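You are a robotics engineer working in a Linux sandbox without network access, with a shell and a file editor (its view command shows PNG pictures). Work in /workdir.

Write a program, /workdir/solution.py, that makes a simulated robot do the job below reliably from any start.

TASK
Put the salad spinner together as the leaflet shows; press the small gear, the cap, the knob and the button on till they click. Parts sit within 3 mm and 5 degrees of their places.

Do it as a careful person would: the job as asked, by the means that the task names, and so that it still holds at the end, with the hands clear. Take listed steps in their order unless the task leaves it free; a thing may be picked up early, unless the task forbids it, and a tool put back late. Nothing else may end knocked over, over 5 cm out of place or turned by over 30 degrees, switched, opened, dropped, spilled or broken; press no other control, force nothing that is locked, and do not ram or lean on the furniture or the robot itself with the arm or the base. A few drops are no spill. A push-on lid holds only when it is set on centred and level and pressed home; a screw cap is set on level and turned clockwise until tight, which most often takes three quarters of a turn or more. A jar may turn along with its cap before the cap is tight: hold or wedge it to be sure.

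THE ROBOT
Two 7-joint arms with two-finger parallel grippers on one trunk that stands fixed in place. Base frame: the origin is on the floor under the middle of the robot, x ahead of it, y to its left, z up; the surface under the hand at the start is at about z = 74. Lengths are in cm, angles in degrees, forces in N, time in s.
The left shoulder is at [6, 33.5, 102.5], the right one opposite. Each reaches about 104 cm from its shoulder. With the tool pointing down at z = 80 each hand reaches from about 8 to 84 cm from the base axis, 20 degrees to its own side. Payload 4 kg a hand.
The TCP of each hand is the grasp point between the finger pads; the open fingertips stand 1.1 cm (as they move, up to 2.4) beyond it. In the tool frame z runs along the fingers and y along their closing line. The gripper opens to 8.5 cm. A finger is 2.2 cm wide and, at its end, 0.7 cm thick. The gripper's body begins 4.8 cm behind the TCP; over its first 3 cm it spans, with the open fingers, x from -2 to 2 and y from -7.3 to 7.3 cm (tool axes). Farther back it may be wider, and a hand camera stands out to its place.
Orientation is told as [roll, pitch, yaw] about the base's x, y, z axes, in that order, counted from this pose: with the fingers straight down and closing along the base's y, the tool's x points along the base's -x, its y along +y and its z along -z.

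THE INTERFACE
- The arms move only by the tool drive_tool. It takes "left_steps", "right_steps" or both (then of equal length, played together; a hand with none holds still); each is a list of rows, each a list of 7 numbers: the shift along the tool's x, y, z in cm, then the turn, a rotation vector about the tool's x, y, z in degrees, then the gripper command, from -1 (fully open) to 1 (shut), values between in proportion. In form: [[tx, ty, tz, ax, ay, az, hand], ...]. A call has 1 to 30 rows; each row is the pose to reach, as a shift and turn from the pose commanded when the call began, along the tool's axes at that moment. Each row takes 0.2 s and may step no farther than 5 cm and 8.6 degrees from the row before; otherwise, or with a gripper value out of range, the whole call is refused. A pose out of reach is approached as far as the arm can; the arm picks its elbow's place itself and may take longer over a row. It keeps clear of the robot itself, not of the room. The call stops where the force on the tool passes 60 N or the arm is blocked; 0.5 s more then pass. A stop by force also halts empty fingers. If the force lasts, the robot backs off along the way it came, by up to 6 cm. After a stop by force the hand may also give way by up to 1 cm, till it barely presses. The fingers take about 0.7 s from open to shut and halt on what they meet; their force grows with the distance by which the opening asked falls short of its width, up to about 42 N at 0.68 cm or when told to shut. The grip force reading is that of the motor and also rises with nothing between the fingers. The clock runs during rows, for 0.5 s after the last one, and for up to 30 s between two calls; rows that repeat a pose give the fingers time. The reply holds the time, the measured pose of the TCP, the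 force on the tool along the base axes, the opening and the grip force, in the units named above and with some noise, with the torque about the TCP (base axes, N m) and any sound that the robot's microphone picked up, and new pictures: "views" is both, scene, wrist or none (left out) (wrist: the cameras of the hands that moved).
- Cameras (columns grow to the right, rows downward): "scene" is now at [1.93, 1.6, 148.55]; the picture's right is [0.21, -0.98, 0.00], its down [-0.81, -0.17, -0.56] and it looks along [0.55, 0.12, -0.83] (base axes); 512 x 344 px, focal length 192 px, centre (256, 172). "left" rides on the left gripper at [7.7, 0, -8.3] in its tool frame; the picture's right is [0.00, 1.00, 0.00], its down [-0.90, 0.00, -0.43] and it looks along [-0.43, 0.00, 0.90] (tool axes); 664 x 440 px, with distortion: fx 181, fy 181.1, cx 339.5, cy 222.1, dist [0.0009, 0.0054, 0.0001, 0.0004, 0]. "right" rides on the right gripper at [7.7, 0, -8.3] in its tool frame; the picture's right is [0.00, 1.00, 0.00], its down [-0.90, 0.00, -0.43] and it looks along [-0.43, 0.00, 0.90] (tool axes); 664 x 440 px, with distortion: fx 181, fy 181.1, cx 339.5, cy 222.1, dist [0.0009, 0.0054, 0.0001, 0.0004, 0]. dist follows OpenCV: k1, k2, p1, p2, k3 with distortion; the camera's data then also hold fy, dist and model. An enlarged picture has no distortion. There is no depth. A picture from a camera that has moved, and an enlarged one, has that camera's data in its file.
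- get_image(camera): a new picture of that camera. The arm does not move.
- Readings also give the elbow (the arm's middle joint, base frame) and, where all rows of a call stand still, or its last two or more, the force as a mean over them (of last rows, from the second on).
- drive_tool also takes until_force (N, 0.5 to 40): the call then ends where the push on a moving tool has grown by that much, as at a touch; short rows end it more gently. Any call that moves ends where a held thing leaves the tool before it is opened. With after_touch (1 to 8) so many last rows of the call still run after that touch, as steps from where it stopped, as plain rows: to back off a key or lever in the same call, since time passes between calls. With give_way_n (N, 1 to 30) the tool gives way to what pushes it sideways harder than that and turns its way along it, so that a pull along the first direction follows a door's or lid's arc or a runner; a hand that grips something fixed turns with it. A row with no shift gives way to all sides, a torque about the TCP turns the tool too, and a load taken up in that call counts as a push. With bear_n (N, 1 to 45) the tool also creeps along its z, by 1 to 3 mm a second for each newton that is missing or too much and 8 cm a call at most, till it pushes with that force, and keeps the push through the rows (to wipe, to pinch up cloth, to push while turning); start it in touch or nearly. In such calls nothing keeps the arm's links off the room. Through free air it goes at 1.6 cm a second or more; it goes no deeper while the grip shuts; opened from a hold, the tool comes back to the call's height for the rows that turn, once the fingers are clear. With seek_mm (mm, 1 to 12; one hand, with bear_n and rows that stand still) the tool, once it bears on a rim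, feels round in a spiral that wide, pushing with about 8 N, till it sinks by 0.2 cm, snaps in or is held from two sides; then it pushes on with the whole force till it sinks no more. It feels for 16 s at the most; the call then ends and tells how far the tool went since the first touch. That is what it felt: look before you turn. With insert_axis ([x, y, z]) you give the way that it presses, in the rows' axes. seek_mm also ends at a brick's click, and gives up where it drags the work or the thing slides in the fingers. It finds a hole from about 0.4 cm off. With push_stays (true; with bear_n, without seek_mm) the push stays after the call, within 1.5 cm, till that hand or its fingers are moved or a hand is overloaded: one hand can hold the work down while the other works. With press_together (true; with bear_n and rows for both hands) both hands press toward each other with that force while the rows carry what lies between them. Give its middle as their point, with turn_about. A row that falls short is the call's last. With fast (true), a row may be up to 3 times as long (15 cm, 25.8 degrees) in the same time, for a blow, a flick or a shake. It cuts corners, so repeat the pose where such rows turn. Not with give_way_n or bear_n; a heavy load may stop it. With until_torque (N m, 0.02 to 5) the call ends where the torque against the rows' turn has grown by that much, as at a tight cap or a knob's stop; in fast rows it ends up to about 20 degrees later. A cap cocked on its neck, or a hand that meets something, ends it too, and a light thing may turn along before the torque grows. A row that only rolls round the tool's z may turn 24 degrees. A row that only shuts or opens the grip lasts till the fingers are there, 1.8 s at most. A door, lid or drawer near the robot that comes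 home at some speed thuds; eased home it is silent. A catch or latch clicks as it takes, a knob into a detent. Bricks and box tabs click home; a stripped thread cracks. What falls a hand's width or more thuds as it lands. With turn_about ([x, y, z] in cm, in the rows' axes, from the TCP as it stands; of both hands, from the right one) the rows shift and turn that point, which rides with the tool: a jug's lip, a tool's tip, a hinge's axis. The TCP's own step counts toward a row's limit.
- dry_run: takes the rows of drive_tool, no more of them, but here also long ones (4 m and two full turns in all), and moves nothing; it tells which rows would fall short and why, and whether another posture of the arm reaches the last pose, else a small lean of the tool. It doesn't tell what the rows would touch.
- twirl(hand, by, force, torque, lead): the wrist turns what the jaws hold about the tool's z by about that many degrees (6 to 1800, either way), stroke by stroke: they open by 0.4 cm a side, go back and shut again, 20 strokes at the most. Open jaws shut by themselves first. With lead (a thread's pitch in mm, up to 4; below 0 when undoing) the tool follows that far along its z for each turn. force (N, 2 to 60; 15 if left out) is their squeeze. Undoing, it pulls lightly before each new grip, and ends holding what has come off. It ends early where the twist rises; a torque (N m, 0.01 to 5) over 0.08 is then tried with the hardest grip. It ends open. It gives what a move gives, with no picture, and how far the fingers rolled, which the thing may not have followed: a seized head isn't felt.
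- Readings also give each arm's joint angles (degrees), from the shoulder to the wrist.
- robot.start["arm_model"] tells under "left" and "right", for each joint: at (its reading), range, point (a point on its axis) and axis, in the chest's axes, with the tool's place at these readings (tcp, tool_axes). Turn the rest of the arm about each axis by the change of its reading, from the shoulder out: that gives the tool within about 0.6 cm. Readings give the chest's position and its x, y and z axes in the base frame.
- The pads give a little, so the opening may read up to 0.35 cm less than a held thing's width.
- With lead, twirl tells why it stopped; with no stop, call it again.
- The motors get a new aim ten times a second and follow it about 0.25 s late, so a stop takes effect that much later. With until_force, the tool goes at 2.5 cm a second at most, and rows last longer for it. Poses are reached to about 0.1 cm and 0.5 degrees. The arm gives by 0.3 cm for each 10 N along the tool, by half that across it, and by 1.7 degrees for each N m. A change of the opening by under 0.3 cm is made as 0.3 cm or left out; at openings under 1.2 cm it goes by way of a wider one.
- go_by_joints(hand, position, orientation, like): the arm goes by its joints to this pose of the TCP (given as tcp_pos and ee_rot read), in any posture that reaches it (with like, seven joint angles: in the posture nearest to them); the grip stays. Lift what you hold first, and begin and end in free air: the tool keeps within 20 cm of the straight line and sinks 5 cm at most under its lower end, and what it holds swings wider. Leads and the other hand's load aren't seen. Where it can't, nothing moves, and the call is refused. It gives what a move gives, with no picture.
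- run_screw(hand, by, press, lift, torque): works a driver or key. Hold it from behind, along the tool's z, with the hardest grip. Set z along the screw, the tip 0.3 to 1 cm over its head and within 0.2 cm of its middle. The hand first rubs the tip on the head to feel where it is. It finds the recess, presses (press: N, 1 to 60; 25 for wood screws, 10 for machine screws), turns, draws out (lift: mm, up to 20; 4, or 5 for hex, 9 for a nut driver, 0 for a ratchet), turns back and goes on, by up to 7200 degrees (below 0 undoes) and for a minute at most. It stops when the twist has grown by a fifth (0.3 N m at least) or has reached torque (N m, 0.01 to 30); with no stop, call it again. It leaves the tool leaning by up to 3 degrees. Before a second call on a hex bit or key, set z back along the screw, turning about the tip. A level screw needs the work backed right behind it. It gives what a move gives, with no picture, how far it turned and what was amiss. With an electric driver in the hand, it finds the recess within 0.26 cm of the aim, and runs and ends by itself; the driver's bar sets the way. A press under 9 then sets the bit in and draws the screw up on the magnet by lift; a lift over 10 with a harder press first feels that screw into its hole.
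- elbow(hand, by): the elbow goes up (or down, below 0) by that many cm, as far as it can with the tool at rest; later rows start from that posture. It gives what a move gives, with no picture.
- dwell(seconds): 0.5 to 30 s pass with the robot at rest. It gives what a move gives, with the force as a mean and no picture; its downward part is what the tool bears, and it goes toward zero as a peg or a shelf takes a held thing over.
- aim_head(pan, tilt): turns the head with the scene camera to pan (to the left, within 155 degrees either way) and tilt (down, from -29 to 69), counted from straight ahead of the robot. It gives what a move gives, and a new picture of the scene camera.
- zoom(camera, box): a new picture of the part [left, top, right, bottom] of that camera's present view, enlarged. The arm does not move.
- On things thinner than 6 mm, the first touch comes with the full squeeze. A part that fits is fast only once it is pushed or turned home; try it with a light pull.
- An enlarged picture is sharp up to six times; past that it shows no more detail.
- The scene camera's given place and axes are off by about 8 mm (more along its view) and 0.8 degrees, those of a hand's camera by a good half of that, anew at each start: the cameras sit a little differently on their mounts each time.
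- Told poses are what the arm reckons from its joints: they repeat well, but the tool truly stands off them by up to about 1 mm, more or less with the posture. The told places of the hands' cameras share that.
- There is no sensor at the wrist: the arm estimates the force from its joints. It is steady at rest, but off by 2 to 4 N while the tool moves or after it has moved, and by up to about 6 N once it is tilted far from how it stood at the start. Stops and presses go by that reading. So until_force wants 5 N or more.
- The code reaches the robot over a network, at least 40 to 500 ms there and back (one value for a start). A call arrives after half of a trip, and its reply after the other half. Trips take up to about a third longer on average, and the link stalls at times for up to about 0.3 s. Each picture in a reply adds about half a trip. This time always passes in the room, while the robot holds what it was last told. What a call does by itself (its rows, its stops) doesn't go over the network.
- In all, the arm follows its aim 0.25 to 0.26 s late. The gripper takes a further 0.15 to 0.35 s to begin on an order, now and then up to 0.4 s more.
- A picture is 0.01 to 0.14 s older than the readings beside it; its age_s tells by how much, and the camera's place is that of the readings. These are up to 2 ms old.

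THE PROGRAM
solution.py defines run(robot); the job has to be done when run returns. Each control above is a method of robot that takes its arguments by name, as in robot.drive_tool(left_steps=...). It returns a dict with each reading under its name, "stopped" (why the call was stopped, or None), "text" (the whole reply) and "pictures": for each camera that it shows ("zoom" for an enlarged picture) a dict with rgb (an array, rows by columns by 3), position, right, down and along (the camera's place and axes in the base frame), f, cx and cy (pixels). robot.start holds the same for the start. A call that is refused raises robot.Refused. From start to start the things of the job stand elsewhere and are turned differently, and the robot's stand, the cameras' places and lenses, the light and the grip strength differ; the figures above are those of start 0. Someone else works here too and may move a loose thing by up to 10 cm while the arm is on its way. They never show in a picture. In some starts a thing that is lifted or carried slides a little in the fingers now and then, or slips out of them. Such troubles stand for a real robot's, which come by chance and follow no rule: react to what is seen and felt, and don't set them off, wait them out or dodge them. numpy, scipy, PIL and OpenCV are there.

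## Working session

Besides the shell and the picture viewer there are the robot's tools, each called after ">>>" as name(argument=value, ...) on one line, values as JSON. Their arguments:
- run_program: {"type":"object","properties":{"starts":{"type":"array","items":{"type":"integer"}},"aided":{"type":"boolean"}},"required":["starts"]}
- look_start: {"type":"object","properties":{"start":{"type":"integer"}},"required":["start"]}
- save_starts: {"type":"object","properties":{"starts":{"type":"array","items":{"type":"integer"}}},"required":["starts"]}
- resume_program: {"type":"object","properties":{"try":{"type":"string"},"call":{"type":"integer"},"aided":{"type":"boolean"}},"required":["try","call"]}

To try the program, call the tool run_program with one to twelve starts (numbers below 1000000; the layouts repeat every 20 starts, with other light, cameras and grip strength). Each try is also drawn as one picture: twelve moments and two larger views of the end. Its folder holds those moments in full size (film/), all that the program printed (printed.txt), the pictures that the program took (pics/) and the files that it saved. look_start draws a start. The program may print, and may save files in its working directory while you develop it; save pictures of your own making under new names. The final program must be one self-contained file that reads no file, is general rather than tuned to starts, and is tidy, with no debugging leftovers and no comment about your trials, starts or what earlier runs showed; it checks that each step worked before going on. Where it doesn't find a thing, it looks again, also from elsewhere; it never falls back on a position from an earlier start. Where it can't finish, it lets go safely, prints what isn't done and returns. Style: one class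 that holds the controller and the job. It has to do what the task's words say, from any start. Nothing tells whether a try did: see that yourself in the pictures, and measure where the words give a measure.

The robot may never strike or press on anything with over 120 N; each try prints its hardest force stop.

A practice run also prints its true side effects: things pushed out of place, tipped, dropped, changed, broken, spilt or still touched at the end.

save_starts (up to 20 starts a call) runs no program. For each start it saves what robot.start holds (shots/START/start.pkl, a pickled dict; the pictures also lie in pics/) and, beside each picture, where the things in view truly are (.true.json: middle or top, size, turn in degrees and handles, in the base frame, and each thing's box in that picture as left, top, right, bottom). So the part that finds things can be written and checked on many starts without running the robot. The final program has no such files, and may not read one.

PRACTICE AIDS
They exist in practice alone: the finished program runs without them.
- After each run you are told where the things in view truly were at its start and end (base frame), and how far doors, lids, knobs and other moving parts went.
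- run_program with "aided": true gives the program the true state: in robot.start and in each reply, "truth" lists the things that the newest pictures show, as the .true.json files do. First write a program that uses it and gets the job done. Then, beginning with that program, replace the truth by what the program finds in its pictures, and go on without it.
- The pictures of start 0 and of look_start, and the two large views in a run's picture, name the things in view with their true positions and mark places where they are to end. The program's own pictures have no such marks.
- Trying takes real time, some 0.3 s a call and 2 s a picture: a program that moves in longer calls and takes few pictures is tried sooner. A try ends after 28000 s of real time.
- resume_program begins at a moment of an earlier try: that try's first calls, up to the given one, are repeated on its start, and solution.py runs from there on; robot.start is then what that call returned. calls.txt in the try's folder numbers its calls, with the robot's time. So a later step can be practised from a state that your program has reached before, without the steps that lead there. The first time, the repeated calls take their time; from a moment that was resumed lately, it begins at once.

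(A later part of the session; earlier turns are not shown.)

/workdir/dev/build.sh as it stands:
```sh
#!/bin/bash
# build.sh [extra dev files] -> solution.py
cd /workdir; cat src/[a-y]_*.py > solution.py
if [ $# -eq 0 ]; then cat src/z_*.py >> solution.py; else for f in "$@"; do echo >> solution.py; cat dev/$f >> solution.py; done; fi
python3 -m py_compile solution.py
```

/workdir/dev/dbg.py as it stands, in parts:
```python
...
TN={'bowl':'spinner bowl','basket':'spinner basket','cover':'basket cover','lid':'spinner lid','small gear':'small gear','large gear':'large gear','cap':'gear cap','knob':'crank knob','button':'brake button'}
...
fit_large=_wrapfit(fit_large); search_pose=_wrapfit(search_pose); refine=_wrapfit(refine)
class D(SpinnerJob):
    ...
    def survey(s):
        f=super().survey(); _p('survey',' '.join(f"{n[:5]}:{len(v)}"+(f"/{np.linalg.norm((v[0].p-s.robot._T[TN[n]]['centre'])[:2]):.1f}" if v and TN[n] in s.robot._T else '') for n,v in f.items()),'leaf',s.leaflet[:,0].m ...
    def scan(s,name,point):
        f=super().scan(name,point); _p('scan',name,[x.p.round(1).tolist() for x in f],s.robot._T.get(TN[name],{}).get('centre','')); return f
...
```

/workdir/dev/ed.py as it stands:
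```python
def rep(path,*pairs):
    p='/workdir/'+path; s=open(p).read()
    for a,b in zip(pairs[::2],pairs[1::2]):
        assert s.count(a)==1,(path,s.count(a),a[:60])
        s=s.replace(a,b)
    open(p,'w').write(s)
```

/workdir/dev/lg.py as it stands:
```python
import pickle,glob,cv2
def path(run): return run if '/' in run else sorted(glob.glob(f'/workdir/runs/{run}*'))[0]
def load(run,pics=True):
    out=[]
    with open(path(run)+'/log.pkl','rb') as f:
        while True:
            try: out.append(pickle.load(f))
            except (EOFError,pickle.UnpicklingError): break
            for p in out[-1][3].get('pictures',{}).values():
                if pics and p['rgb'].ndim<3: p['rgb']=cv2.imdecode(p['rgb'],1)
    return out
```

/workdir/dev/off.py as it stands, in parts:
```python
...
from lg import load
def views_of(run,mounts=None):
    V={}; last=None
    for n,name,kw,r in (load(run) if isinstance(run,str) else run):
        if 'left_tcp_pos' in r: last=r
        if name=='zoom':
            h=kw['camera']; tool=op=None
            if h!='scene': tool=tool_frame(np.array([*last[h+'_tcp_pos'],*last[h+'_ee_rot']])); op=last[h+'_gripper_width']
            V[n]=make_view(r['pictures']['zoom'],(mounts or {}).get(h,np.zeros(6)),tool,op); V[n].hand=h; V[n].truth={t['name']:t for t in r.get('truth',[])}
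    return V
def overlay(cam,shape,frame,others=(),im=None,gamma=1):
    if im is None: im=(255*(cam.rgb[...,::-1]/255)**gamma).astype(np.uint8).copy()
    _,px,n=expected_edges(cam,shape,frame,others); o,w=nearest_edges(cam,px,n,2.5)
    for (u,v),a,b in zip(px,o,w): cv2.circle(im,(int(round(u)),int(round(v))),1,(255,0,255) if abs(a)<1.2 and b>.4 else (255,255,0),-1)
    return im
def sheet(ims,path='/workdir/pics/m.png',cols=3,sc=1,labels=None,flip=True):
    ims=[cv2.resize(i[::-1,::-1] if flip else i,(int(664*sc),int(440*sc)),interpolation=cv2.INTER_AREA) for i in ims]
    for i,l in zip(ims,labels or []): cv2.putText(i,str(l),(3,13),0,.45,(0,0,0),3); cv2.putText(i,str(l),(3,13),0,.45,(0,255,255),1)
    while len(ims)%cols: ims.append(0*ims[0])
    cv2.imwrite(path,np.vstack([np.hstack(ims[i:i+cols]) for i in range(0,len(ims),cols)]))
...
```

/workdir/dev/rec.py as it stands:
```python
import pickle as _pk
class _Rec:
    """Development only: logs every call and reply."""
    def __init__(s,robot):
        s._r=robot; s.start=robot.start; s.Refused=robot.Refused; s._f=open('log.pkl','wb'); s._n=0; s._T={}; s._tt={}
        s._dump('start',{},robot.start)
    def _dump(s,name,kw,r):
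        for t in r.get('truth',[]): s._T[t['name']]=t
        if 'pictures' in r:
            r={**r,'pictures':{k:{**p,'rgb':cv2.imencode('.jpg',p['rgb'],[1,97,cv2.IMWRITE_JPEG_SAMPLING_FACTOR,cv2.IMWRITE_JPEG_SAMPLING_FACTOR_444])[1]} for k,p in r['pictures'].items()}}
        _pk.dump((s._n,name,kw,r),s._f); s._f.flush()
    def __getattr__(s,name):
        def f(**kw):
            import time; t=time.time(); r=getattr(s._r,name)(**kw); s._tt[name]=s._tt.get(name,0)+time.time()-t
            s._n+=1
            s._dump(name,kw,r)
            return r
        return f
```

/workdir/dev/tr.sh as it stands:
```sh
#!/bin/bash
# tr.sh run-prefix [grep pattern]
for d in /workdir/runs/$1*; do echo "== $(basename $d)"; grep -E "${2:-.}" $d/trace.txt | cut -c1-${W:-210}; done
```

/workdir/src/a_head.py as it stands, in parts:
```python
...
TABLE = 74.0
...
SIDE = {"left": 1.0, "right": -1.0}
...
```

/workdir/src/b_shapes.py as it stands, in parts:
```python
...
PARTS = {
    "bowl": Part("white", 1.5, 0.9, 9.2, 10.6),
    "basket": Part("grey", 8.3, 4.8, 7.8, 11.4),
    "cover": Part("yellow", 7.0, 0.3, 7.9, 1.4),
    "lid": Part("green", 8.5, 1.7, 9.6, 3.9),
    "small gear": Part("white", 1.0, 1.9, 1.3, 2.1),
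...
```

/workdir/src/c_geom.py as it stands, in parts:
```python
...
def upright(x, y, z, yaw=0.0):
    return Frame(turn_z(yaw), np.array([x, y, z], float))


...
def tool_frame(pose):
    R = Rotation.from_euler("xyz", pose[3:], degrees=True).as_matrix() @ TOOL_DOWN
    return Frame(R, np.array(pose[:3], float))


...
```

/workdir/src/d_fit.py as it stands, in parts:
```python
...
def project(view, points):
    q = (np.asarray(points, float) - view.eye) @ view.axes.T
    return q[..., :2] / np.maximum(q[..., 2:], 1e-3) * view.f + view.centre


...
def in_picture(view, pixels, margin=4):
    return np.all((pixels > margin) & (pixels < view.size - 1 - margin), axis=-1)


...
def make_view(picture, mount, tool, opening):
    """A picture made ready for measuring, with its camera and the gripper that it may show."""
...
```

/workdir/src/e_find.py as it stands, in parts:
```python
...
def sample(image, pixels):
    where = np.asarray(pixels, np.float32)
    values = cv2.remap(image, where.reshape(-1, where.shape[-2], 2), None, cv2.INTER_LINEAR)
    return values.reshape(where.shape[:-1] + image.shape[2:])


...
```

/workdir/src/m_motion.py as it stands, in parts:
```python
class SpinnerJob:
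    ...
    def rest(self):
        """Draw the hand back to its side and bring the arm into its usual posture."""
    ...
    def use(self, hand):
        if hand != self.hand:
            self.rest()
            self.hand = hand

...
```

```bash
cd /workdir && W=180 dev/tr.sh 011_start107 'MISHAP|end|plan|press' | head -50;  W=180 dev/tr.sh 011_start113 'MISHAP|end|held lid' | head -12
```

```text
== 011_start107
66 r MISHAP RuntimeError: a pose was out of reach @ ['fit_on', 'bring', 'locate', 'search', '<lambda>', 'measure', 'views_of', 'travel', 'go'] [55.9, 53.9, -53.5, 56.4, 40.4, 85.7,
77 r plan basket seat pick [ 28.  25.  85.   0.  -0. -60.] put [ 51.  10.  86.   0.   0. -46.] tips [0.  0.  8.4] 0.4s 1 dry
119 l plan cover seat pick [ 52.  38.  77.   0.  -0. 135.] put [51. 10. 86.  0.  0. 63.] tips [0.   0.   0.42] 0.4s 1 dry
156 l plan lid seat pick [ 50. -19.  78.   0.   0.  86.] put [48.  6. 88.  0.  0. 62.] tips [5.   0.   1.35] 0.7s 1 dry
206 l plan small gear seat pick [ 21.  -8.  78.  -0. -23.  -1.] put [51. 10. 88.  0.  0. 63.] tips [0.   0.   0.95] 1.0s 1 dry
250 l press small gear 4 9 14* 15 -2
258 l plan large gear seat pick [ 34. -24.  78.  -0.  -0.  31.] put [ 48.   6.  88.   0.   0. 227.] tips [0.   0.   0.95] 1.0s 1 dry
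297 l plan cap seat pick [ 24. -25.  77.   0.   0.  60.] put [48.  6. 89.  0.  0. 57.] tips [0.   0.   0.25] 1.2s 1 dry
338 l press cap 6 12 16 22* 24 -1
352 l plan knob stage t90 pick [ 35.   1.  77.  -0.  -0. 160.] put [34. 12. 77.  0.  0. 22.] tips [ 0.66 -0.23  1.3 ] 5.5s 5 dry
381 l plan knob stage t0 pick [ 33.  12.  77.   0. -25.  22.] put [41. 22. 76.  0. 65. 68.] tips [-0.37 -0.16  1.2 ] 1.7s 1 dry
409 l plan knob seat pick [ 40.  20.  77.   0.  12. 180.] put [46.  6. 89.  0. 12. 25.] tips [0.   0.   1.03] 2.1s 1 dry
438 l MISHAP RuntimeError: the lid was not found @ ['fit_on', 'bring', 'set_on', 'locate_base', 'search'] [7.5, -0.2, -28.0, 113.0, -0.3, 67.2, 31.2]
623 l MISHAP RuntimeError: the knob was not found @ ['fit_on', 'bring', 'locate', 'search'] [-39.1, 41.7, -38.6, 77.1, 26.0, 70.1, 79.8]
635 l plan knob seat pick [ 40.  20.  77.   0.  12. 180.] put [46.  6. 89.  0. 12. 25.] tips [0.   0.   1.03] 2.7s 1 dry
664 l MISHAP RuntimeError: the lid was not found @ ['fit_on', 'bring', 'set_on', 'locate_base', 'search'] [-5.1, -3.2, -25.3, 115.9, -1.3, 66.8, 72.0]
684 l plan knob seat pick [ 39.  20.  77.  -0.  12. 180.] put [46.  6. 89.  0. 12. 25.] tips [0.   0.   1.03] 2.5s 1 dry
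710 l MISHAP RuntimeError: the large gear could not be measured @ ['fit_on', 'bring', 'set_on', 'locate_base'] [-8.9, 44.5, -44.5, 72.5, 19.7, 80.3, 122.3]
819 r MISHAP RuntimeError: there is no way to take the knob @ ['fit_on', 'bring', 'choose', 'choose'] [-8.2, 44.9, -48.7, 87.7, 36.3, 64.2, 78.0]
867 r plan knob seat pick [ 40.  20.  77.   0.  -0. -75.] put [ 46.   5.  89.   0.   0. -16.] tips [0.  0.  0.8] 2.2s 1 dry
875 r MISHAP RuntimeError: the fingers met something beside the knob @ ['fit_on', 'bring', 'pick'] [40.7, 63.2, -40.9, 60.1, 38.3, 68.6, 27.1]
886 r plan knob seat pick [ 40.  20.  78.  -0.  -0. -75.] put [ 46.   5.  90.   0.   0. -16.] tips [0.  0.  1.4] 2.2s 1 dry
912 r MISHAP RuntimeError: the large gear could not be measured @ ['fit_on', 'bring', 'set_on', 'locate_base'] [-1.7, 46.1, -60.9, 82.6, 40.4, 75.6, 102.9]
932 r plan knob seat pick [ 40.  20.  77.   0.   0. -75.] put [ 46.   5.  89.   0.   0. -16.] tips [0.  0.  0.8] 1.7s 1 dry
939 r MISHAP RuntimeError: the fingers met something beside the knob @ ['fit_on', 'bring', 'pick'] [41.2, 63.2, -40.0, 59.9, 37.6, 68.6, 27.3]
943 r end 2325s robot t 1820.5 {'drive_tool': 1811, 'go_by_joints': 73, 'aim_head': 5, 'zoom': 206, 'dry_run': 24}
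== 011_start113
156 r MISHAP RuntimeError: the cover could not be measured @ ['fit_on', 'bring', 'set_on', 'locate_base'] [58.7, 54.4, -18.0, 34.5, 14.4, 92.0, -47.8]
159 r held lid [ 60.27 -17.93  76.88] t1.7 y-65 sup 0.81 291/359 st0.00 err [0.1  0.02 0.03] T2 d [0.01 0.12 0.07] w 1.19
201 r MISHAP RuntimeError: the cover could not be measured @ ['fit_on', 'bring', 'set_on', 'locate_base'] [30.2, 47.7, -23.5, 55.6, 17.4, 79.6, -28.8]
244 r MISHAP RuntimeError: the cover could not be measured @ ['fit_on', 'bring', 'set_on', 'locate_base'] [29.6, 48.2, -25.5, 55.5, 19.3, 79.9, -29.9]
247 r held lid [ 59.96 -17.83  77.19] t1.0 y-66 sup 0.32 113/354 st0.00 err [-0.42 -0.11  0.64] T10 d [-0.23 -0.1  -0.1 ] w 1.16
285 r MISHAP RuntimeError: the cover could not be measured @ ['fit_on', 'bring', 'set_on', 'locate_base'] [58.7, 54.5, -18.4, 34.6, 15.3, 92.1, -48.7]
288 r held lid [ 60.23 -18.3   76.9 ] t3.2 y-66 sup 0.66 240/364 st0.00 err [-0.05  0.01  0.05] T3 d [-0.15  0.01  0.17] w 1.19
331 r MISHAP RuntimeError: the cover could not be measured @ ['fit_on', 'bring', 'set_on', 'locate_base'] [30.2, 47.4, -23.4, 56.4, 17.4, 78.7, -28.9]
371 r MISHAP RuntimeError: the cover could not be measured @ ['fit_on', 'bring', 'set_on', 'locate_base'] [30.7, 48.1, -23.0, 54.9, 17.3, 80.4, -29.2]
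374 r held lid [ 60.96 -17.78  76.84] t3.0 y-68 sup 0.82 297/364 st0.00 err [ 0.09  0.02 -0.01] T3 d [-0.17  0.1   0.27] w 1.19
415 r MISHAP RuntimeError: the cover could not be measured @ ['fit_on', 'bring', 'set_on', 'locate_base'] [58.2, 54.8, -20.2, 34.2, 16.4, 92.6, -48.7]
```

```bash
cd /workdir/dev && cat > t9.py <<'E'
from off import *
V=views_of('011_start106'); W=views_of('011_start110'); X=views_of('011_start107')
print([k for k in X if 410<k<445])
ims=[V[48],V[70],V[290],W[226],V[549],W[279]]
sheet([v.rgb[...,::-1].astype(np.uint8) for v in ims],labels=[48,70,290,'110:226',549,'110:279'],sc=.8,cols=3)
E
python3 t9.py; awk '$1>405 && $1<470' ../runs/011_start107*/trace.txt | cut -c1-170;awk '$1>684 && $1<712' ../runs/011_start107*/trace.txt | cut -c1-170
```

```text
Still running in the background as job /tmp/bash_jobs.1000/31b8afc8db93 (pid 3358).
```

View /workdir/pics/m.png

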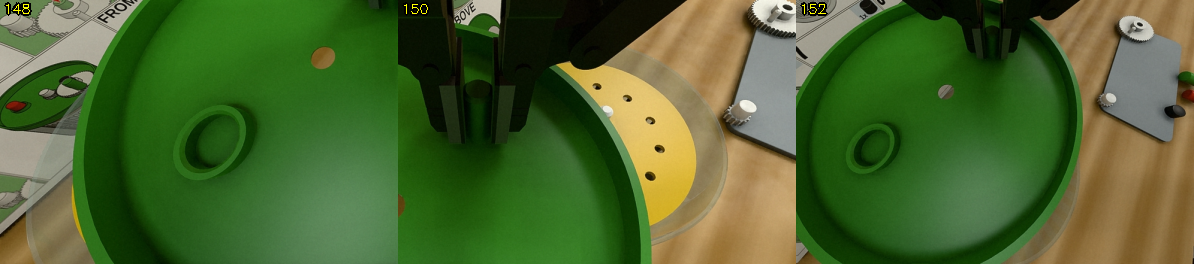

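```bash
cat /tmp/bash_jobs.1000/31b8afc8db93/stdout /tmp/bash_jobs.1000/31b8afc8db93/stderr
```

```text
408 l search_pose knob [40.05 20.04 73.94] t0.1 y-0 sup 0.82 133/157 st0.01 lead 0.37 err [-0.05  0.04 -0.06] T0 
409 l plan knob seat pick [ 40.  20.  77.   0.  12. 180.] put [46.  6. 89.  0. 12. 25.] tips [0.   0.   1.03] 2.1s 1 dry
413 l here knob [40.07 20.05 74.  ] t0.2 y-0 sup 0.82 103/125 st0.00 err [-0.03  0.05  0.  ] T0 d [ 0.03 -0.01 -0.05] w 3.19
415 l feel left 0.03 F [0.5, -1.9, 1.7] 
422 l fit_large large gear [48.21  5.87 86.08] t3.7 y-150 sup 0.20 52/192 st0.01 err [-0.26  0.11  1.13] T0 
424 l scan lid [[51.9, 12.2, 83.8], [60.1, 6.2, 83.8], [42.4, 15.3, 83.8]] [50.8, 10.2, 85.8]
428 l fit_large lid [50.26 10.1  83.73] t3.3 y-123 sup 0.40 399/821 st0.01 err [-0.65 -0.11 -0.13] T0 
433 l fit_large lid [58.9   7.14 85.43] t9.1 y-113 sup 0.16 149/874 st0.00 err [ 8.25 -2.78  1.55] T0 
438 l fit_large lid [42.75 15.3  84.11] t2.4 y36 sup 0.14 122/752 st0.01 err [-7.98  5.12  0.25] T0 
438 l MISHAP RuntimeError: the lid was not found @ ['fit_on', 'bring', 'set_on', 'locate_base', 'search'] [7.5, -0.2, -28.0, 113.0, -0.3, 67.2, 31.2]
441 l held knob [39.87 20.07 76.96] t0.7 y-0 sup 0.92 85/92 st0.00 err [-0.12 -0.04 -0.04] T1 d [ 0.03  0.01 -0.05] w 2.08
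443 l feel left 0.44 F [0.3, -0.2, 2.0] 
451 l scan knob [[40.0, 20.0, 74.0], [45.2, 11.4, 74.0], [57.5, 18.3, 74.0]] [40.1, 20.0, 75.7]
457 l search_pose knob [42.45 19.72 78.58] t125.1 y162 sup 0.22 62/185 st0.02 lead 0.02 err [ 0.97 -0.11  1.9 ] T0 
461 l search_pose knob [48.36 12.5  78.52] t77.1 y37 sup 0.00 0/0 st0.00 lead 0.00 err [ 6.92 -6.53  3.2 ] T0 
467 l search_pose knob [61.38 21.88 78.61] t89.9 y-2 sup 0.32 38/92 st0.00 lead 0.09 err [21.23  0.18  2.92] T0 
688 l here knob [40.01 19.99 73.99] t0.2 y-0 sup 0.82 103/125 st0.00 err [-0.08 -0.01 -0.01] T0 d [ 0.01  0.03 -0.04] w 3.49
692 l feel left 0.06 F [0.0, -0.5, 1.8] 
699 l fit_large large gear [48.19  5.84 86.03] t3.2 y-148 sup 0.23 52/188 st0.03 err [-0.3   0.08  1.08] T0 
701 l scan lid [[52.2, 12.2, 83.8], [60.1, 6.0, 83.8], [42.6, 15.3, 83.8]] [50.8, 10.2, 85.8]
705 l fit_large lid [50.58 10.   83.78] t1.7 y-119 sup 0.51 437/812 st0.02 err [-0.25 -0.24 -0.07] T0 
710 l fit_large large gear [48.48  5.53 86.25] t5.6 y167 sup 0.19 42/192 st0.00 err [-0.04 -0.06  1.29] T0 
710 l MISHAP RuntimeError: the large gear could not be measured @ ['fit_on', 'bring', 'set_on', 'locate_base'] [-8.9, 44.5, -44.5, 72.5, 19.7, 80.3, 122.3]
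bash: line 166:  3361 Killed                     python3 t9.py
```

View /workdir/pics/m.png

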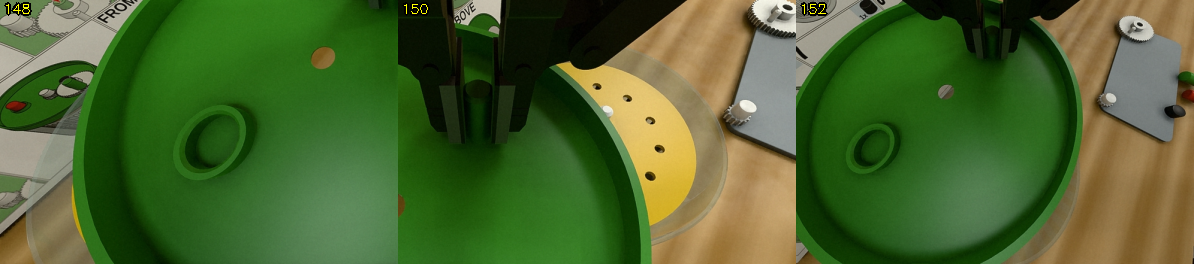

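```bash
cd /workdir/dev && python3 - <<'E'
from ed import rep
s=open('off.py').read()
a=s.index('def views_of'); b=s.index('def overlay')
s=s[:a]+'''class views_of:
    """lazy: V[n] -> view"""
    def __init__(s,run,mounts=None):
        s.raw={}; s.mounts=mounts or {}; last=None; T={}
        import re,lg
        if mounts is None:
            try:
                for m in re.finditer(r'^\\d+ (.) fit_large.* sup (\\S+) .*mount \\[(.*?)\\] \\[(.*?)\\]',open(lg.path(run)+'/trace.txt').read(),re.M):
                    if float(m[2])>.45: s.mounts[{'l':'left','r':'right'}[m[1]]]=np.r_[np.radians(np.fromstring(m[3],sep=' ')),np.fromstring(m[4],sep=' ')]
            except FileNotFoundError: pass
        for n,name,kw,r in load(run,pics=False):
            if 'left_tcp_pos' in r: last=r
            T={**T,**{t['name']:t for t in r.get('truth',[])}}
            if name=='zoom': s.raw[n]=(kw,r,last,T)
            if name=='aim_head': s.raw[n]=({'camera':'scene'},{'pictures':{'zoom':r['pictures']['scene']}},last,T)
    def __iter__(s): return iter(s.raw)
    def __getitem__(s,n):
        kw,r,last,T=s.raw[n]; h=kw['camera']; tool=op=None
        if h!='scene': tool=tool_frame(np.array([*last[h+'_tcp_pos'],*last[h+'_ee_rot']])); op=last[h+'_gripper_width']
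        p=r['pictures']['zoom']; v=make_view({**p,'rgb':cv2.imdecode(p['rgb'],1)},s.mounts.get(h,np.zeros(6)),tool,op); v.hand=h; v.truth=T
        return v
def bgr(v): return v.rgb[...,::-1].astype(np.uint8)
'''+s[b:]
open('off.py','w').write(s)
E
cat > t9.py <<'E'
from off import *
V=views_of('011_start106'); W=views_of('011_start110'); X=views_of('011_start107')
print([k for k in X if 410<k<465])
ims=[V[48],V[70],V[290],W[226],V[549],W[279]]
sheet([bgr(v) for v in ims],labels=[48,70,290,'110:226',549,'110:279'],sc=.8,cols=3)
ks=[k for k in X if 418<k<430 or 450<k<458]
sheet([bgr(X[k]) for k in ks],labels=ks,sc=.6,cols=4,path='/workdir/pics/n.png')
E
timeout 200 python3 t9.py
```

```text
[413, 419, 422, 424, 426, 428, 431, 433, 436, 438, 441, 451, 454, 457, 459, 461, 464]
```

View /workdir/pics/m.png

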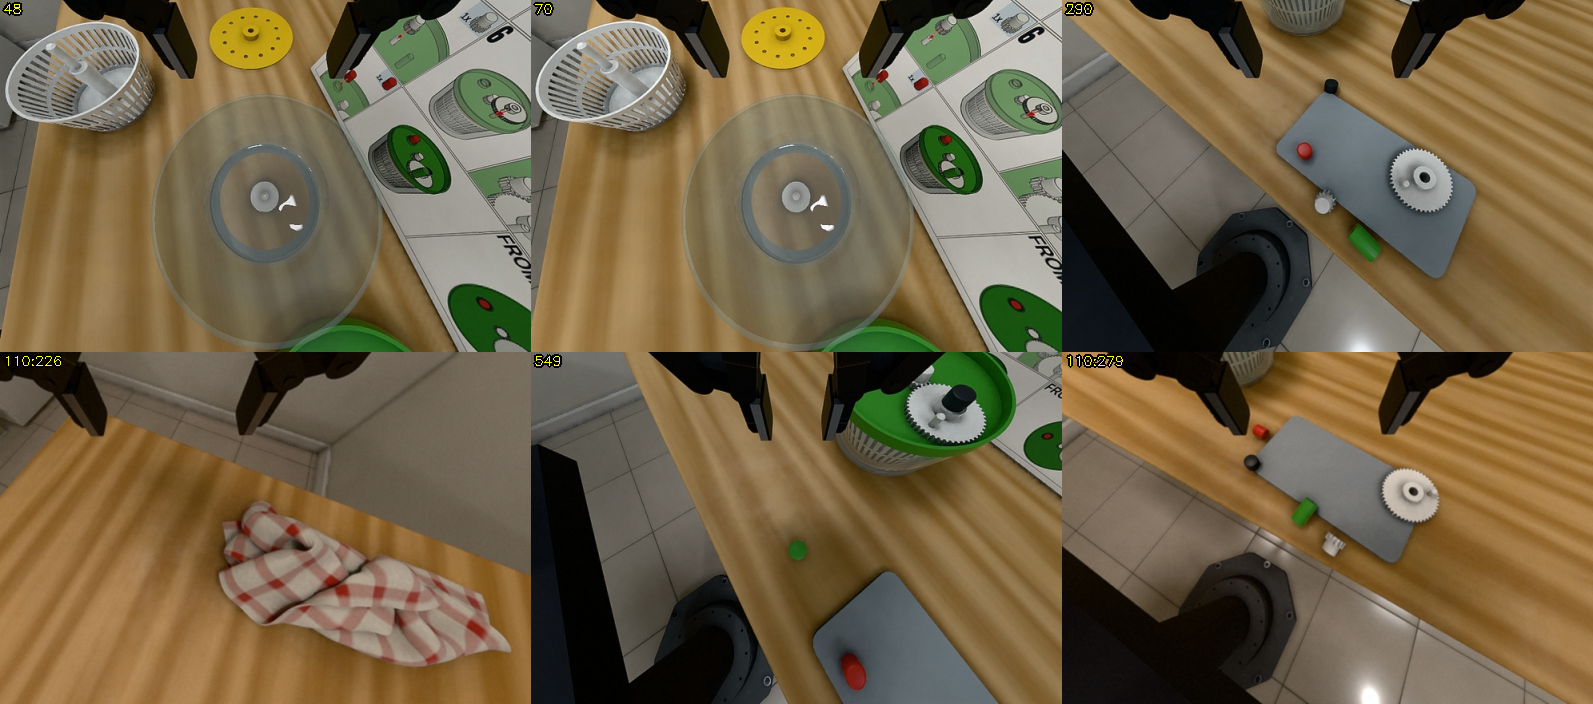

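View /workdir/pics/n.png

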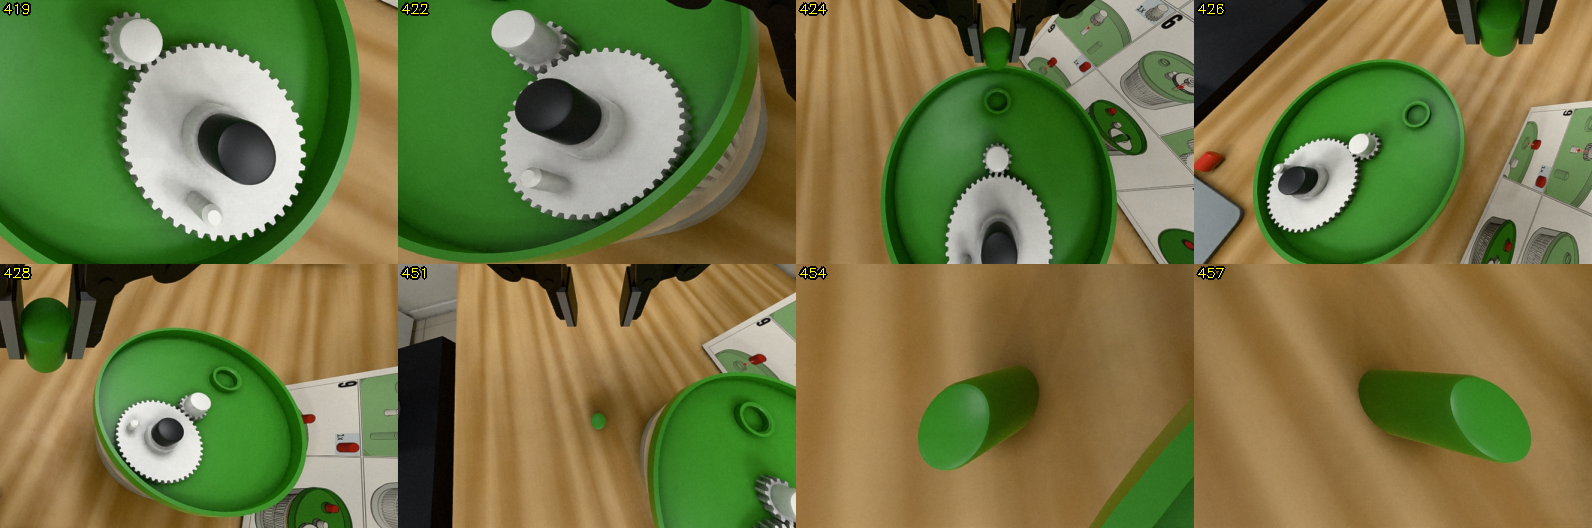

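```bash
cd /workdir && cat > dev/d_scan.py <<'E'
def run(robot):
    j=D(_Rec(robot)); _J[0]=j
    for j.hand in SIDE: j.rest()
    j.survey()
    T=j.robot._T
    for n in PARTS:
        if TN[n] in T: j.where[n]=upright(*T[TN[n]]['centre'][:2],TABLE)
    rng=np.random.default_rng(int(robot.start['left_tcp_pos'][0]*100))
    for hand,names in (('right',('small gear','lid')),('left',('knob','bowl','basket'))):
        j.use(hand)
        for n in names:
            try: j.scan(n,j.where[n].p+[*rng.uniform(-6,6,2),0])
            except RuntimeError as e: print(e)
E
dev/build.sh rec.py dbg.py d_scan.py
```

```text
(no output)
```

>>> run_program(starts=[201,202,203,205,208,209,210,211,212,215,217,219], aided=true)

```text
start 201: the program ran to its end; ended at 50 s after 22 calls; force stops 0; side effects: none; picture: runs/012_start201/film.png
truly, at the start (base frame, cm): spinner bowl middle [56.0, 18.4, 79.3], turned -3.0 degrees; spinner basket middle [45.7, 41.2, 79.7], turned 79.0 degrees; basket cover middle [65.0, 38.5, 74.7], turned -90.0 degrees; spinner lid middle [64.0, -9.0, 75.9], turned -90.0 degrees; large gear middle [46.4, -23.1, 75.8], turned -34.0 degrees; small gear middle [50.0, 1.7, 75.4], turned -106.0 degrees; gear cap middle [46.1, -9.1, 75.4], turned 155.0 degrees; crank knob middle [50.0, -4.7, 75.7], turned -177.0 degrees; brake button middle [40.9, -11.7, 75.8], turned 163.0 degrees; prep board middle [43.8, -11.5, 74.3], turned -92.0 degrees
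truly, at the end (base frame, cm): spinner bowl middle [56.0, 18.4, 79.3], turned -3.0 degrees; spinner basket middle [50.0, 50.1, 79.7], turned 80.0 degrees; basket cover middle [65.0, 38.5, 74.7], turned -90.0 degrees; spinner lid middle [64.0, -9.0, 75.9], turned -90.0 degrees; large gear middle [46.4, -23.1, 75.8], turned -34.0 degrees; small gear middle [50.0, 1.7, 75.4], turned -106.0 degrees; gear cap middle [46.1, -9.1, 75.4], turned 155.0 degrees; crank knob middle [50.0, -4.7, 75.7], turned -177.0 degrees; brake button middle [40.9, -11.7, 75.8], turned 163.0 degrees; checked tea towel middle [76.7, 68.5, 76.4], its own corners [[80.4, 63.4, 74.1], [64.6, 70.2, 74.1], [69.3, 61.8, 74.1], [95.3, 74.9, 74.1]], 17% lying open

start 202: the program ran to its end; ended at 45 s after 22 calls; force stops 0; side effects: none; picture: runs/012_start202/film.png
truly, at the start (base frame, cm): spinner bowl middle [55.3, 12.9, 79.3], turned -98.0 degrees; spinner basket middle [40.2, 35.7, 79.7], turned -74.0 degrees; basket cover middle [60.5, 39.6, 74.7], turned -180.0 degrees; spinner lid middle [65.7, -17.4, 75.9], turned -94.0 degrees; large gear middle [39.8, -23.4, 75.8], turned 147.0 degrees; small gear middle [40.2, -8.0, 75.7], turned 50.0 degrees; gear cap middle [33.5, -15.2, 75.2], turned -155.0 degrees; crank knob middle [50.9, -2.2, 75.0], turned -146.0 degrees; brake button middle [42.5, -13.8, 75.8], turned -98.0 degrees; prep board middle [40.6, -17.9, 74.3], turned -86.0 degrees; spinner leaflet middle [81.5, 18.6, 87.3], turned -91.0 degrees
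truly, at the end (base frame, cm): spinner bowl middle [55.3, 12.9, 79.3], turned -98.0 degrees; spinner basket middle [40.2, 35.7, 79.7], turned -74.0 degrees; basket cover middle [60.5, 39.6, 74.7], turned -180.0 degrees; spinner lid middle [65.7, -17.4, 75.9], turned -94.0 degrees; large gear middle [39.8, -23.4, 75.8], turned 147.0 degrees; small gear middle [40.2, -8.0, 75.7], turned 50.0 degrees; gear cap middle [33.5, -15.2, 75.2], turned -155.0 degrees; crank knob middle [50.9, -2.2, 75.0], turned -146.0 degrees; brake button middle [42.5, -13.8, 75.8], turned -98.0 degrees; checked tea towel middle [71.7, 63.5, 76.4], its own corners [[75.3, 58.5, 74.1], [59.6, 65.3, 74.1], [64.2, 56.8, 74.1], [90.3, 70.0, 74.1]], 17% lying open

start 203: the program ran to its end; ended at 55 s after 22 calls; force stops 0; side effects: none; picture: runs/012_start203/film.png
truly, at the start (base frame, cm): spinner bowl middle [57.7, -5.3, 79.3], turned -86.0 degrees; spinner basket middle [44.0, 20.3, 79.7], turned 36.0 degrees; basket cover middle [65.7, 17.6, 74.7], turned -91.0 degrees; spinner lid middle [62.7, -29.9, 75.9], turned -92.0 degrees; large gear middle [43.9, -37.8, 75.8], turned -84.0 degrees; small gear middle [37.4, -30.0, 75.7], turned 108.0 degrees; gear cap middle [37.1, -40.9, 75.1], turned -140.0 degrees; crank knob middle [48.6, -26.6, 75.7], turned -2.0 degrees; brake button middle [42.8, -28.0, 75.8], turned -107.0 degrees; prep board middle [43.1, -30.8, 74.3], turned -84.0 degrees; spinner leaflet middle [86.0, -5.6, 87.3], turned -91.0 degrees
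truly, at the end (base frame, cm): spinner bowl middle [57.7, -5.3, 79.3], turned -86.0 degrees; spinner basket middle [44.0, 20.3, 79.7], turned 36.0 degrees; basket cover middle [65.7, 17.6, 74.7], turned -91.0 degrees; spinner lid middle [62.7, -29.9, 75.9], turned -92.0 degrees; large gear middle [43.9, -37.8, 75.8], turned -84.0 degrees; small gear middle [37.4, -30.0, 75.7], turned 108.0 degrees; gear cap middle [37.1, -40.9, 75.1], turned -140.0 degrees; crank knob middle [48.6, -26.6, 75.7], turned -2.0 degrees; brake button middle [42.8, -28.0, 75.8], turned -107.0 degrees; checked tea towel middle [76.7, 48.5, 76.4], its own corners [[80.4, 43.5, 74.1], [64.6, 50.3, 74.1], [69.2, 41.8, 74.1], [95.3, 55.0, 74.1]], 17% lying open; prep board middle [43.1, -30.8, 74.3], turned -84.0 degrees

start 205: the program ran to its end; ended at 46 s after 22 calls; force stops 0; side effects: none; picture: runs/012_start205/film.png
truly, at the start (base frame, cm): spinner bowl middle [54.0, -3.9, 79.3], turned -104.0 degrees; spinner basket middle [38.7, 19.2, 79.7], turned -89.0 degrees; basket cover middle [59.8, 19.8, 74.7], turned -89.0 degrees; spinner lid middle [68.5, -38.6, 75.9], turned -107.0 degrees; large gear middle [41.6, -43.5, 75.8], turned -147.0 degrees; small gear middle [46.9, -18.5, 75.4], turned -108.0 degrees; gear cap middle [40.1, -18.4, 75.2], turned -146.0 degrees; crank knob middle [32.9, -21.7, 75.0], turned 180.0 degrees; brake button middle [46.4, -29.6, 75.8], turned -165.0 degrees; prep board middle [40.9, -31.6, 74.3], turned -88.0 degrees
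truly, at the end (base frame, cm): spinner bowl middle [54.0, -3.9, 79.3], turned -104.0 degrees; spinner basket middle [38.7, 19.2, 79.7], turned -89.0 degrees; basket cover middle [59.8, 19.8, 74.7], turned -89.0 degrees; spinner lid middle [68.5, -38.6, 75.9], turned -107.0 degrees; large gear middle [41.6, -43.5, 75.8], turned -147.0 degrees; small gear middle [46.9, -18.5, 75.4], turned -108.0 degrees; gear cap middle [40.1, -18.4, 75.2], turned -146.0 degrees; crank knob middle [32.9, -21.7, 75.0], turned 180.0 degrees; brake button middle [46.4, -29.6, 75.8], turned -165.0 degrees; prep board middle [40.9, -31.6, 74.3], turned -88.0 degrees

start 208: the program ran to its end; ended at 49 s after 22 calls; force stops 0; side effects: none; picture: runs/012_start208/film.png
truly, at the start (base frame, cm): spinner bowl middle [60.0, 1.2, 79.3], turned -102.0 degrees; spinner basket middle [36.5, 18.4, 79.7], turned 111.0 degrees; basket cover middle [56.6, 24.3, 74.7], turned -93.0 degrees; spinner lid middle [60.6, -22.9, 75.9], turned -88.0 degrees; large gear middle [42.4, -34.1, 75.8], turned 150.0 degrees; small gear middle [37.2, -11.3, 75.1], turned 136.0 degrees; gear cap middle [40.7, -18.1, 75.4], turned 29.0 degrees; crank knob middle [33.6, -15.0, 75.7], turned -21.0 degrees; brake button middle [38.4, -23.0, 75.8], turned -63.0 degrees; prep board middle [39.6, -26.5, 74.3], turned -90.0 degrees; spinner leaflet middle [82.5, 0.0, 87.3], turned -90.0 degrees
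truly, at the end (base frame, cm): spinner bowl middle [60.0, 1.2, 79.3], turned -102.0 degrees; spinner basket middle [36.5, 18.4, 79.7], turned 111.0 degrees; basket cover middle [56.6, 24.3, 74.7], turned -93.0 degrees; spinner lid middle [60.6, -22.9, 75.9], turned -88.0 degrees; large gear middle [42.4, -34.1, 75.8], turned 150.0 degrees; small gear middle [37.2, -11.3, 75.1], turned 136.0 degrees; gear cap middle [40.7, -18.1, 75.4], turned 29.0 degrees; crank knob middle [33.6, -15.0, 75.7], turned -21.0 degrees; brake button middle [38.4, -23.0, 75.8], turned -63.0 degrees; prep board middle [39.6, -26.5, 74.3], turned -90.0 degrees; checked tea towel middle [71.7, 53.5, 76.4], its own corners [[75.3, 48.5, 74.1], [59.6, 55.3, 74.1], [64.2, 46.8, 74.1], [90.3, 60.0, 74.1]], 17% lying open

start 209: the program ran to its end; ended at 53 s after 22 calls; force stops 0; side effects: none; picture: runs/012_start209/film.png
truly, at the start (base frame, cm): spinner bowl middle [49.5, 12.8, 79.3], turned -88.0 degrees; spinner basket middle [34.8, 38.0, 79.7], turned 86.0 degrees; basket cover middle [52.9, 35.1, 74.7], turned -179.0 degrees; spinner lid middle [55.2, -15.1, 75.9], turned -85.0 degrees; large gear middle [34.4, -22.5, 75.8], turned -170.0 degrees; small gear middle [39.7, -3.0, 75.0], turned -89.0 degrees; gear cap middle [35.7, -15.2, 75.4], turned 171.0 degrees; crank knob middle [41.2, -12.0, 75.4], turned 63.0 degrees; brake button middle [30.8, -5.9, 75.8], turned -176.0 degrees; prep board middle [34.2, -18.1, 74.3], turned -87.0 degrees; spinner leaflet middle [77.6, 18.1, 87.3], turned -92.0 degrees
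truly, at the end (base frame, cm): spinner bowl middle [49.5, 12.8, 79.3], turned -88.0 degrees; spinner basket middle [35.2, 29.1, 79.7], turned 87.0 degrees; basket cover middle [52.9, 35.1, 74.7], turned -179.0 degrees; spinner lid middle [55.2, -15.1, 75.9], turned -85.0 degrees; large gear middle [34.4, -22.5, 75.8], turned -170.0 degrees; small gear middle [39.7, -3.0, 75.0], turned -89.0 degrees; gear cap middle [35.7, -15.2, 75.4], turned 171.0 degrees; crank knob middle [41.2, -12.0, 75.4], turned 63.0 degrees; brake button middle [30.8, -5.9, 75.8], turned -176.0 degrees; checked tea towel middle [66.7, 63.5, 76.4], its own corners [[70.3, 58.5, 74.1], [54.6, 65.3, 74.1], [59.2, 56.8, 74.1], [85.3, 70.0, 74.1]], 17% lying open

start 210: the program ran to its end; ended at 52 s after 22 calls; force stops 0; side effects: none; picture: runs/012_start210/film.png
truly, at the start (base frame, cm): spinner bowl middle [58.7, 12.2, 79.3], turned -93.0 degrees; spinner basket middle [48.3, 34.6, 79.7], turned 84.0 degrees; basket cover middle [67.3, 36.6, 74.7], turned -84.0 degrees; spinner lid middle [64.5, -10.8, 75.9], turned -84.0 degrees; large gear middle [47.0, -27.4, 75.8], turned -64.0 degrees; small gear middle [36.0, -20.6, 75.1], turned 53.0 degrees; gear cap middle [40.8, -4.8, 75.4], turned 116.0 degrees; crank knob middle [38.0, -15.4, 75.5], turned 172.0 degrees; brake button middle [46.3, -2.4, 75.0], turned -8.0 degrees; prep board middle [44.9, -17.0, 74.3], turned -97.0 degrees
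truly, at the end (base frame, cm): spinner bowl middle [58.7, 12.2, 79.3], turned -93.0 degrees; spinner basket middle [48.3, 34.6, 79.7], turned 84.0 degrees; basket cover middle [67.3, 36.6, 74.7], turned -84.0 degrees; spinner lid middle [64.5, -10.8, 75.9], turned -84.0 degrees; large gear middle [47.0, -27.4, 75.8], turned -64.0 degrees; small gear middle [36.0, -20.6, 75.1], turned 53.0 degrees; gear cap middle [40.8, -4.8, 75.4], turned 116.0 degrees; crank knob middle [38.0, -15.4, 75.5], turned 172.0 degrees; brake button middle [46.3, -2.4, 75.0], turned -8.0 degrees; checked tea towel middle [76.7, 63.5, 76.4], its own corners [[80.4, 58.4, 74.1], [64.6, 65.2, 74.1], [69.3, 56.8, 74.1], [95.3, 69.9, 74.1]], 17% lying open

start 211: the program ran to its end; ended at 51 s after 22 calls; force stops 0; side effects: none; picture: runs/012_start211/film.png
truly, at the start (base frame, cm): spinner bowl middle [53.6, -1.5, 79.3], turned -175.0 degrees; spinner basket middle [33.2, 8.7, 79.7], turned -170.0 degrees; basket cover middle [55.0, 20.1, 74.7], turned -93.0 degrees; spinner lid middle [56.8, -37.7, 75.9], turned -179.0 degrees; large gear middle [40.1, -42.0, 75.8], turned 67.0 degrees; small gear middle [40.8, -20.3, 75.7], turned 36.0 degrees; gear cap middle [29.7, -25.0, 75.4], turned -120.0 degrees; crank knob middle [27.9, -34.1, 75.4], turned 133.0 degrees; brake button middle [26.8, -30.6, 75.0], turned -87.0 degrees; spinner leaflet middle [76.9, 2.6, 87.3], turned -91.0 degrees; prep board middle [35.5, -31.2, 74.3], turned -88.0 degrees
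truly, at the end (base frame, cm): spinner bowl middle [53.6, -1.5, 79.3], turned -175.0 degrees; spinner basket middle [33.2, 8.7, 79.7], turned -170.0 degrees; basket cover middle [55.0, 20.1, 74.7], turned -93.0 degrees; spinner lid middle [56.8, -37.7, 75.9], turned -179.0 degrees; large gear middle [40.1, -42.0, 75.8], turned 67.0 degrees; small gear middle [40.8, -20.3, 75.7], turned 36.0 degrees; gear cap middle [29.7, -25.0, 75.4], turned -120.0 degrees; crank knob middle [27.9, -34.1, 75.4], turned 133.0 degrees; brake button middle [26.8, -30.6, 75.0], turned -87.0 degrees; spinner leaflet middle [76.9, 2.6, 87.3], turned -91.0 degrees; prep board middle [35.5, -31.2, 74.3], turned -88.0 degrees; checked tea towel middle [66.7, 48.5, 76.4], its own corners [[70.4, 43.5, 74.1], [54.6, 50.3, 74.1], [59.2, 41.8, 74.1], [85.3, 55.0, 74.1]], 17% lying open

start 212: the program ran to its end; ended at 56 s after 22 calls; force stops 0; side effects: none; picture: runs/012_start212/film.png
truly, at the start (base frame, cm): spinner bowl middle [46.9, 12.3, 79.3], turned -75.0 degrees; spinner basket middle [35.5, 36.3, 79.7], turned 103.0 degrees; basket cover middle [57.0, 36.6, 74.7], turned -84.0 degrees; spinner lid middle [54.8, -24.2, 75.9], turned -97.0 degrees; large gear middle [37.4, -27.5, 75.8], turned 3.0 degrees; small gear middle [28.4, -7.8, 75.4], turned 19.0 degrees; gear cap middle [29.1, -11.8, 75.4], turned -55.0 degrees; crank knob middle [44.9, -20.5, 75.0], turned 166.0 degrees; brake button middle [36.6, -15.9, 75.8], turned -179.0 degrees; prep board middle [34.4, -21.0, 74.3], turned -90.0 degrees; spinner leaflet middle [77.5, 5.0, 87.3], turned -90.0 degrees
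truly, at the end (base frame, cm): spinner bowl middle [46.9, 12.3, 79.3], turned -75.0 degrees; spinner basket middle [35.5, 36.3, 79.7], turned 103.0 degrees; basket cover middle [57.0, 36.6, 74.7], turned -84.0 degrees; spinner lid middle [54.8, -24.2, 75.9], turned -97.0 degrees; large gear middle [37.4, -27.5, 75.8], turned 3.0 degrees; small gear middle [28.4, -7.8, 75.4], turned 19.0 degrees; gear cap middle [29.1, -11.8, 75.4], turned -55.0 degrees; crank knob middle [44.9, -20.5, 75.0], turned 166.0 degrees; brake button middle [36.6, -15.9, 75.8], turned -179.0 degrees; checked tea towel middle [66.7, 58.5, 76.4], its own corners [[70.4, 53.4, 74.1], [54.6, 60.2, 74.1], [59.3, 51.8, 74.1], [85.3, 64.9, 74.1]], 17% lying open

start 215: the program ran to its end; ended at 50 s after 22 calls; force stops 0; side effects: none; picture: runs/012_start215/film.png
truly, at the start (base frame, cm): spinner bowl middle [55.9, 7.5, 79.3], turned 16.0 degrees; spinner basket middle [46.4, 30.4, 79.7], turned 91.0 degrees; basket cover middle [65.6, 35.8, 74.7], turned -174.0 degrees; spinner lid middle [64.2, -20.2, 75.9], turned -90.0 degrees; large gear middle [48.1, -26.7, 75.8], turned -62.0 degrees; small gear middle [49.0, -11.8, 75.7], turned 156.0 degrees; gear cap middle [38.6, -24.5, 75.4], turned 159.0 degrees; crank knob middle [48.7, -17.7, 75.7], turned 30.0 degrees; brake button middle [43.0, -17.8, 75.8], turned 50.0 degrees; prep board middle [44.5, -21.5, 74.3], turned -90.0 degrees; spinner leaflet middle [85.2, 3.5, 87.3], turned -89.0 degrees
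truly, at the end (base frame, cm): spinner bowl middle [55.9, 7.5, 79.3], turned 16.0 degrees; spinner basket middle [46.4, 30.4, 79.7], turned 91.0 degrees; basket cover middle [65.6, 35.8, 74.7], turned -174.0 degrees; spinner lid middle [64.2, -20.2, 75.9], turned -90.0 degrees; large gear middle [48.1, -26.7, 75.8], turned -62.0 degrees; small gear middle [49.0, -11.8, 75.7], turned 156.0 degrees; gear cap middle [38.6, -24.5, 75.4], turned 159.0 degrees; crank knob middle [48.7, -17.7, 75.7], turned 30.0 degrees; brake button middle [43.0, -17.8, 75.8], turned 50.0 degrees; checked tea towel middle [76.7, 58.5, 76.4], its own corners [[80.3, 53.5, 74.1], [64.6, 60.3, 74.1], [69.2, 51.8, 74.1], [95.3, 65.0, 74.1]], 17% lying open

start 217: the program ran to its end; ended at 52 s after 22 calls; force stops 0; side effects: none; picture: runs/012_start217/film.png
truly, at the start (base frame, cm): spinner bowl middle [59.8, 15.3, 79.3], turned -95.0 degrees; spinner basket middle [44.5, 45.0, 79.7], turned -45.0 degrees; basket cover middle [71.7, 46.7, 74.7], turned -91.0 degrees; spinner lid middle [65.7, -7.7, 75.9], turned -93.0 degrees; large gear middle [47.6, -19.6, 75.8], turned 75.0 degrees; small gear middle [49.2, -5.9, 75.7], turned 147.0 degrees; gear cap middle [39.3, -0.9, 75.1], turned 72.0 degrees; crank knob middle [44.9, -7.0, 75.7], turned -169.0 degrees; brake button middle [50.5, 1.4, 75.1], turned 110.0 degrees; prep board middle [44.3, -14.2, 74.3], turned -91.0 degrees
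truly, at the end (base frame, cm): spinner bowl middle [59.8, 15.3, 79.3], turned -95.0 degrees; spinner basket middle [44.5, 45.0, 79.7], turned -45.0 degrees; basket cover middle [71.7, 46.7, 74.7], turned -91.0 degrees; spinner lid middle [65.7, -7.7, 75.9], turned -93.0 degrees; large gear middle [47.6, -19.6, 75.8], turned 75.0 degrees; small gear middle [49.2, -5.9, 75.7], turned 147.0 degrees; gear cap middle [39.3, -0.9, 75.1], turned 72.0 degrees; crank knob middle [44.9, -7.0, 75.7], turned -169.0 degrees; brake button middle [50.5, 1.4, 75.1], turned 110.0 degrees; checked tea towel middle [76.7, 68.5, 76.4], its own corners [[80.4, 63.4, 74.1], [64.6, 70.2, 74.1], [69.3, 61.8, 74.1], [95.3, 74.9, 74.1]], 17% lying open

start 219: the program ran to its end; ended at 52 s after 22 calls; force stops 0; side effects: none; picture: runs/012_start219/film.png
truly, at the start (base frame, cm): spinner bowl middle [43.2, 4.8, 79.3], turned 12.0 degrees; spinner basket middle [30.8, 34.3, 79.7], turned 18.0 degrees; basket cover middle [50.4, 29.9, 74.7], turned -90.0 degrees; spinner lid middle [58.6, -28.7, 75.9], turned -66.0 degrees; large gear middle [31.1, -27.7, 75.8], turned 90.0 degrees; small gear middle [22.4, -28.1, 75.4], turned 61.0 degrees; gear cap middle [33.6, -12.6, 75.4], turned -27.0 degrees; crank knob middle [31.2, -17.5, 75.7], turned -62.0 degrees; brake button middle [36.1, -16.8, 75.8], turned -20.0 degrees; prep board middle [29.8, -22.9, 74.3], turned -91.0 degrees; spinner leaflet middle [72.5, 7.1, 87.3], turned -86.0 degrees
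truly, at the end (base frame, cm): spinner bowl middle [43.2, 4.8, 79.3], turned 12.0 degrees; spinner basket middle [30.8, 34.3, 79.7], turned 18.0 degrees; basket cover middle [50.4, 29.9, 74.7], turned -90.0 degrees; spinner lid middle [58.6, -28.7, 75.9], turned -66.0 degrees; large gear middle [31.1, -27.7, 75.8], turned 90.0 degrees; small gear middle [22.4, -28.1, 75.4], turned 61.0 degrees; gear cap middle [33.6, -12.6, 75.4], turned -27.0 degrees; crank knob middle [31.2, -17.5, 75.7], turned -62.0 degrees; brake button middle [36.1, -16.8, 75.8], turned -20.0 degrees; checked tea towel middle [61.7, 58.5, 76.4], its own corners [[65.3, 53.5, 74.1], [49.6, 60.3, 74.1], [54.2, 51.8, 74.1], [80.3, 65.0, 74.1]], 17% lying open; spinner leaflet middle [72.5, 7.1, 87.3], turned -86.0 degrees
```

```bash
cd /workdir/dev && cat > t10.py <<'E'
from off import *
import glob
ims=[]
for run in sorted(glob.glob('/workdir/runs/012_*'))[:12:2]:
    V=views_of(run); ks=list(V); views=[V[k] for k in ks[:3]]
    x,y=np.meshgrid(np.arange(10,110,.25),np.arange(-70,75,.25)); P=np.dstack([x,y,0*x+75]); im=0
    for v in views:
        px=project(v,P); im=np.where(in_picture(v,px,2)[...,None],sample(v.rgb,px),im)
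    ims.append(cv2.resize(im[...,::-1].astype(np.uint8).transpose(1,0,2)[::-1,::-1],None,fx=.8,fy=.8,interpolation=cv2.INTER_AREA))
cv2.imwrite('/workdir/pics/m.png',np.vstack([np.hstack(ims[:3]),np.hstack(ims[3:])]))
E
python3 t10.py
```

```text
(no output)
```

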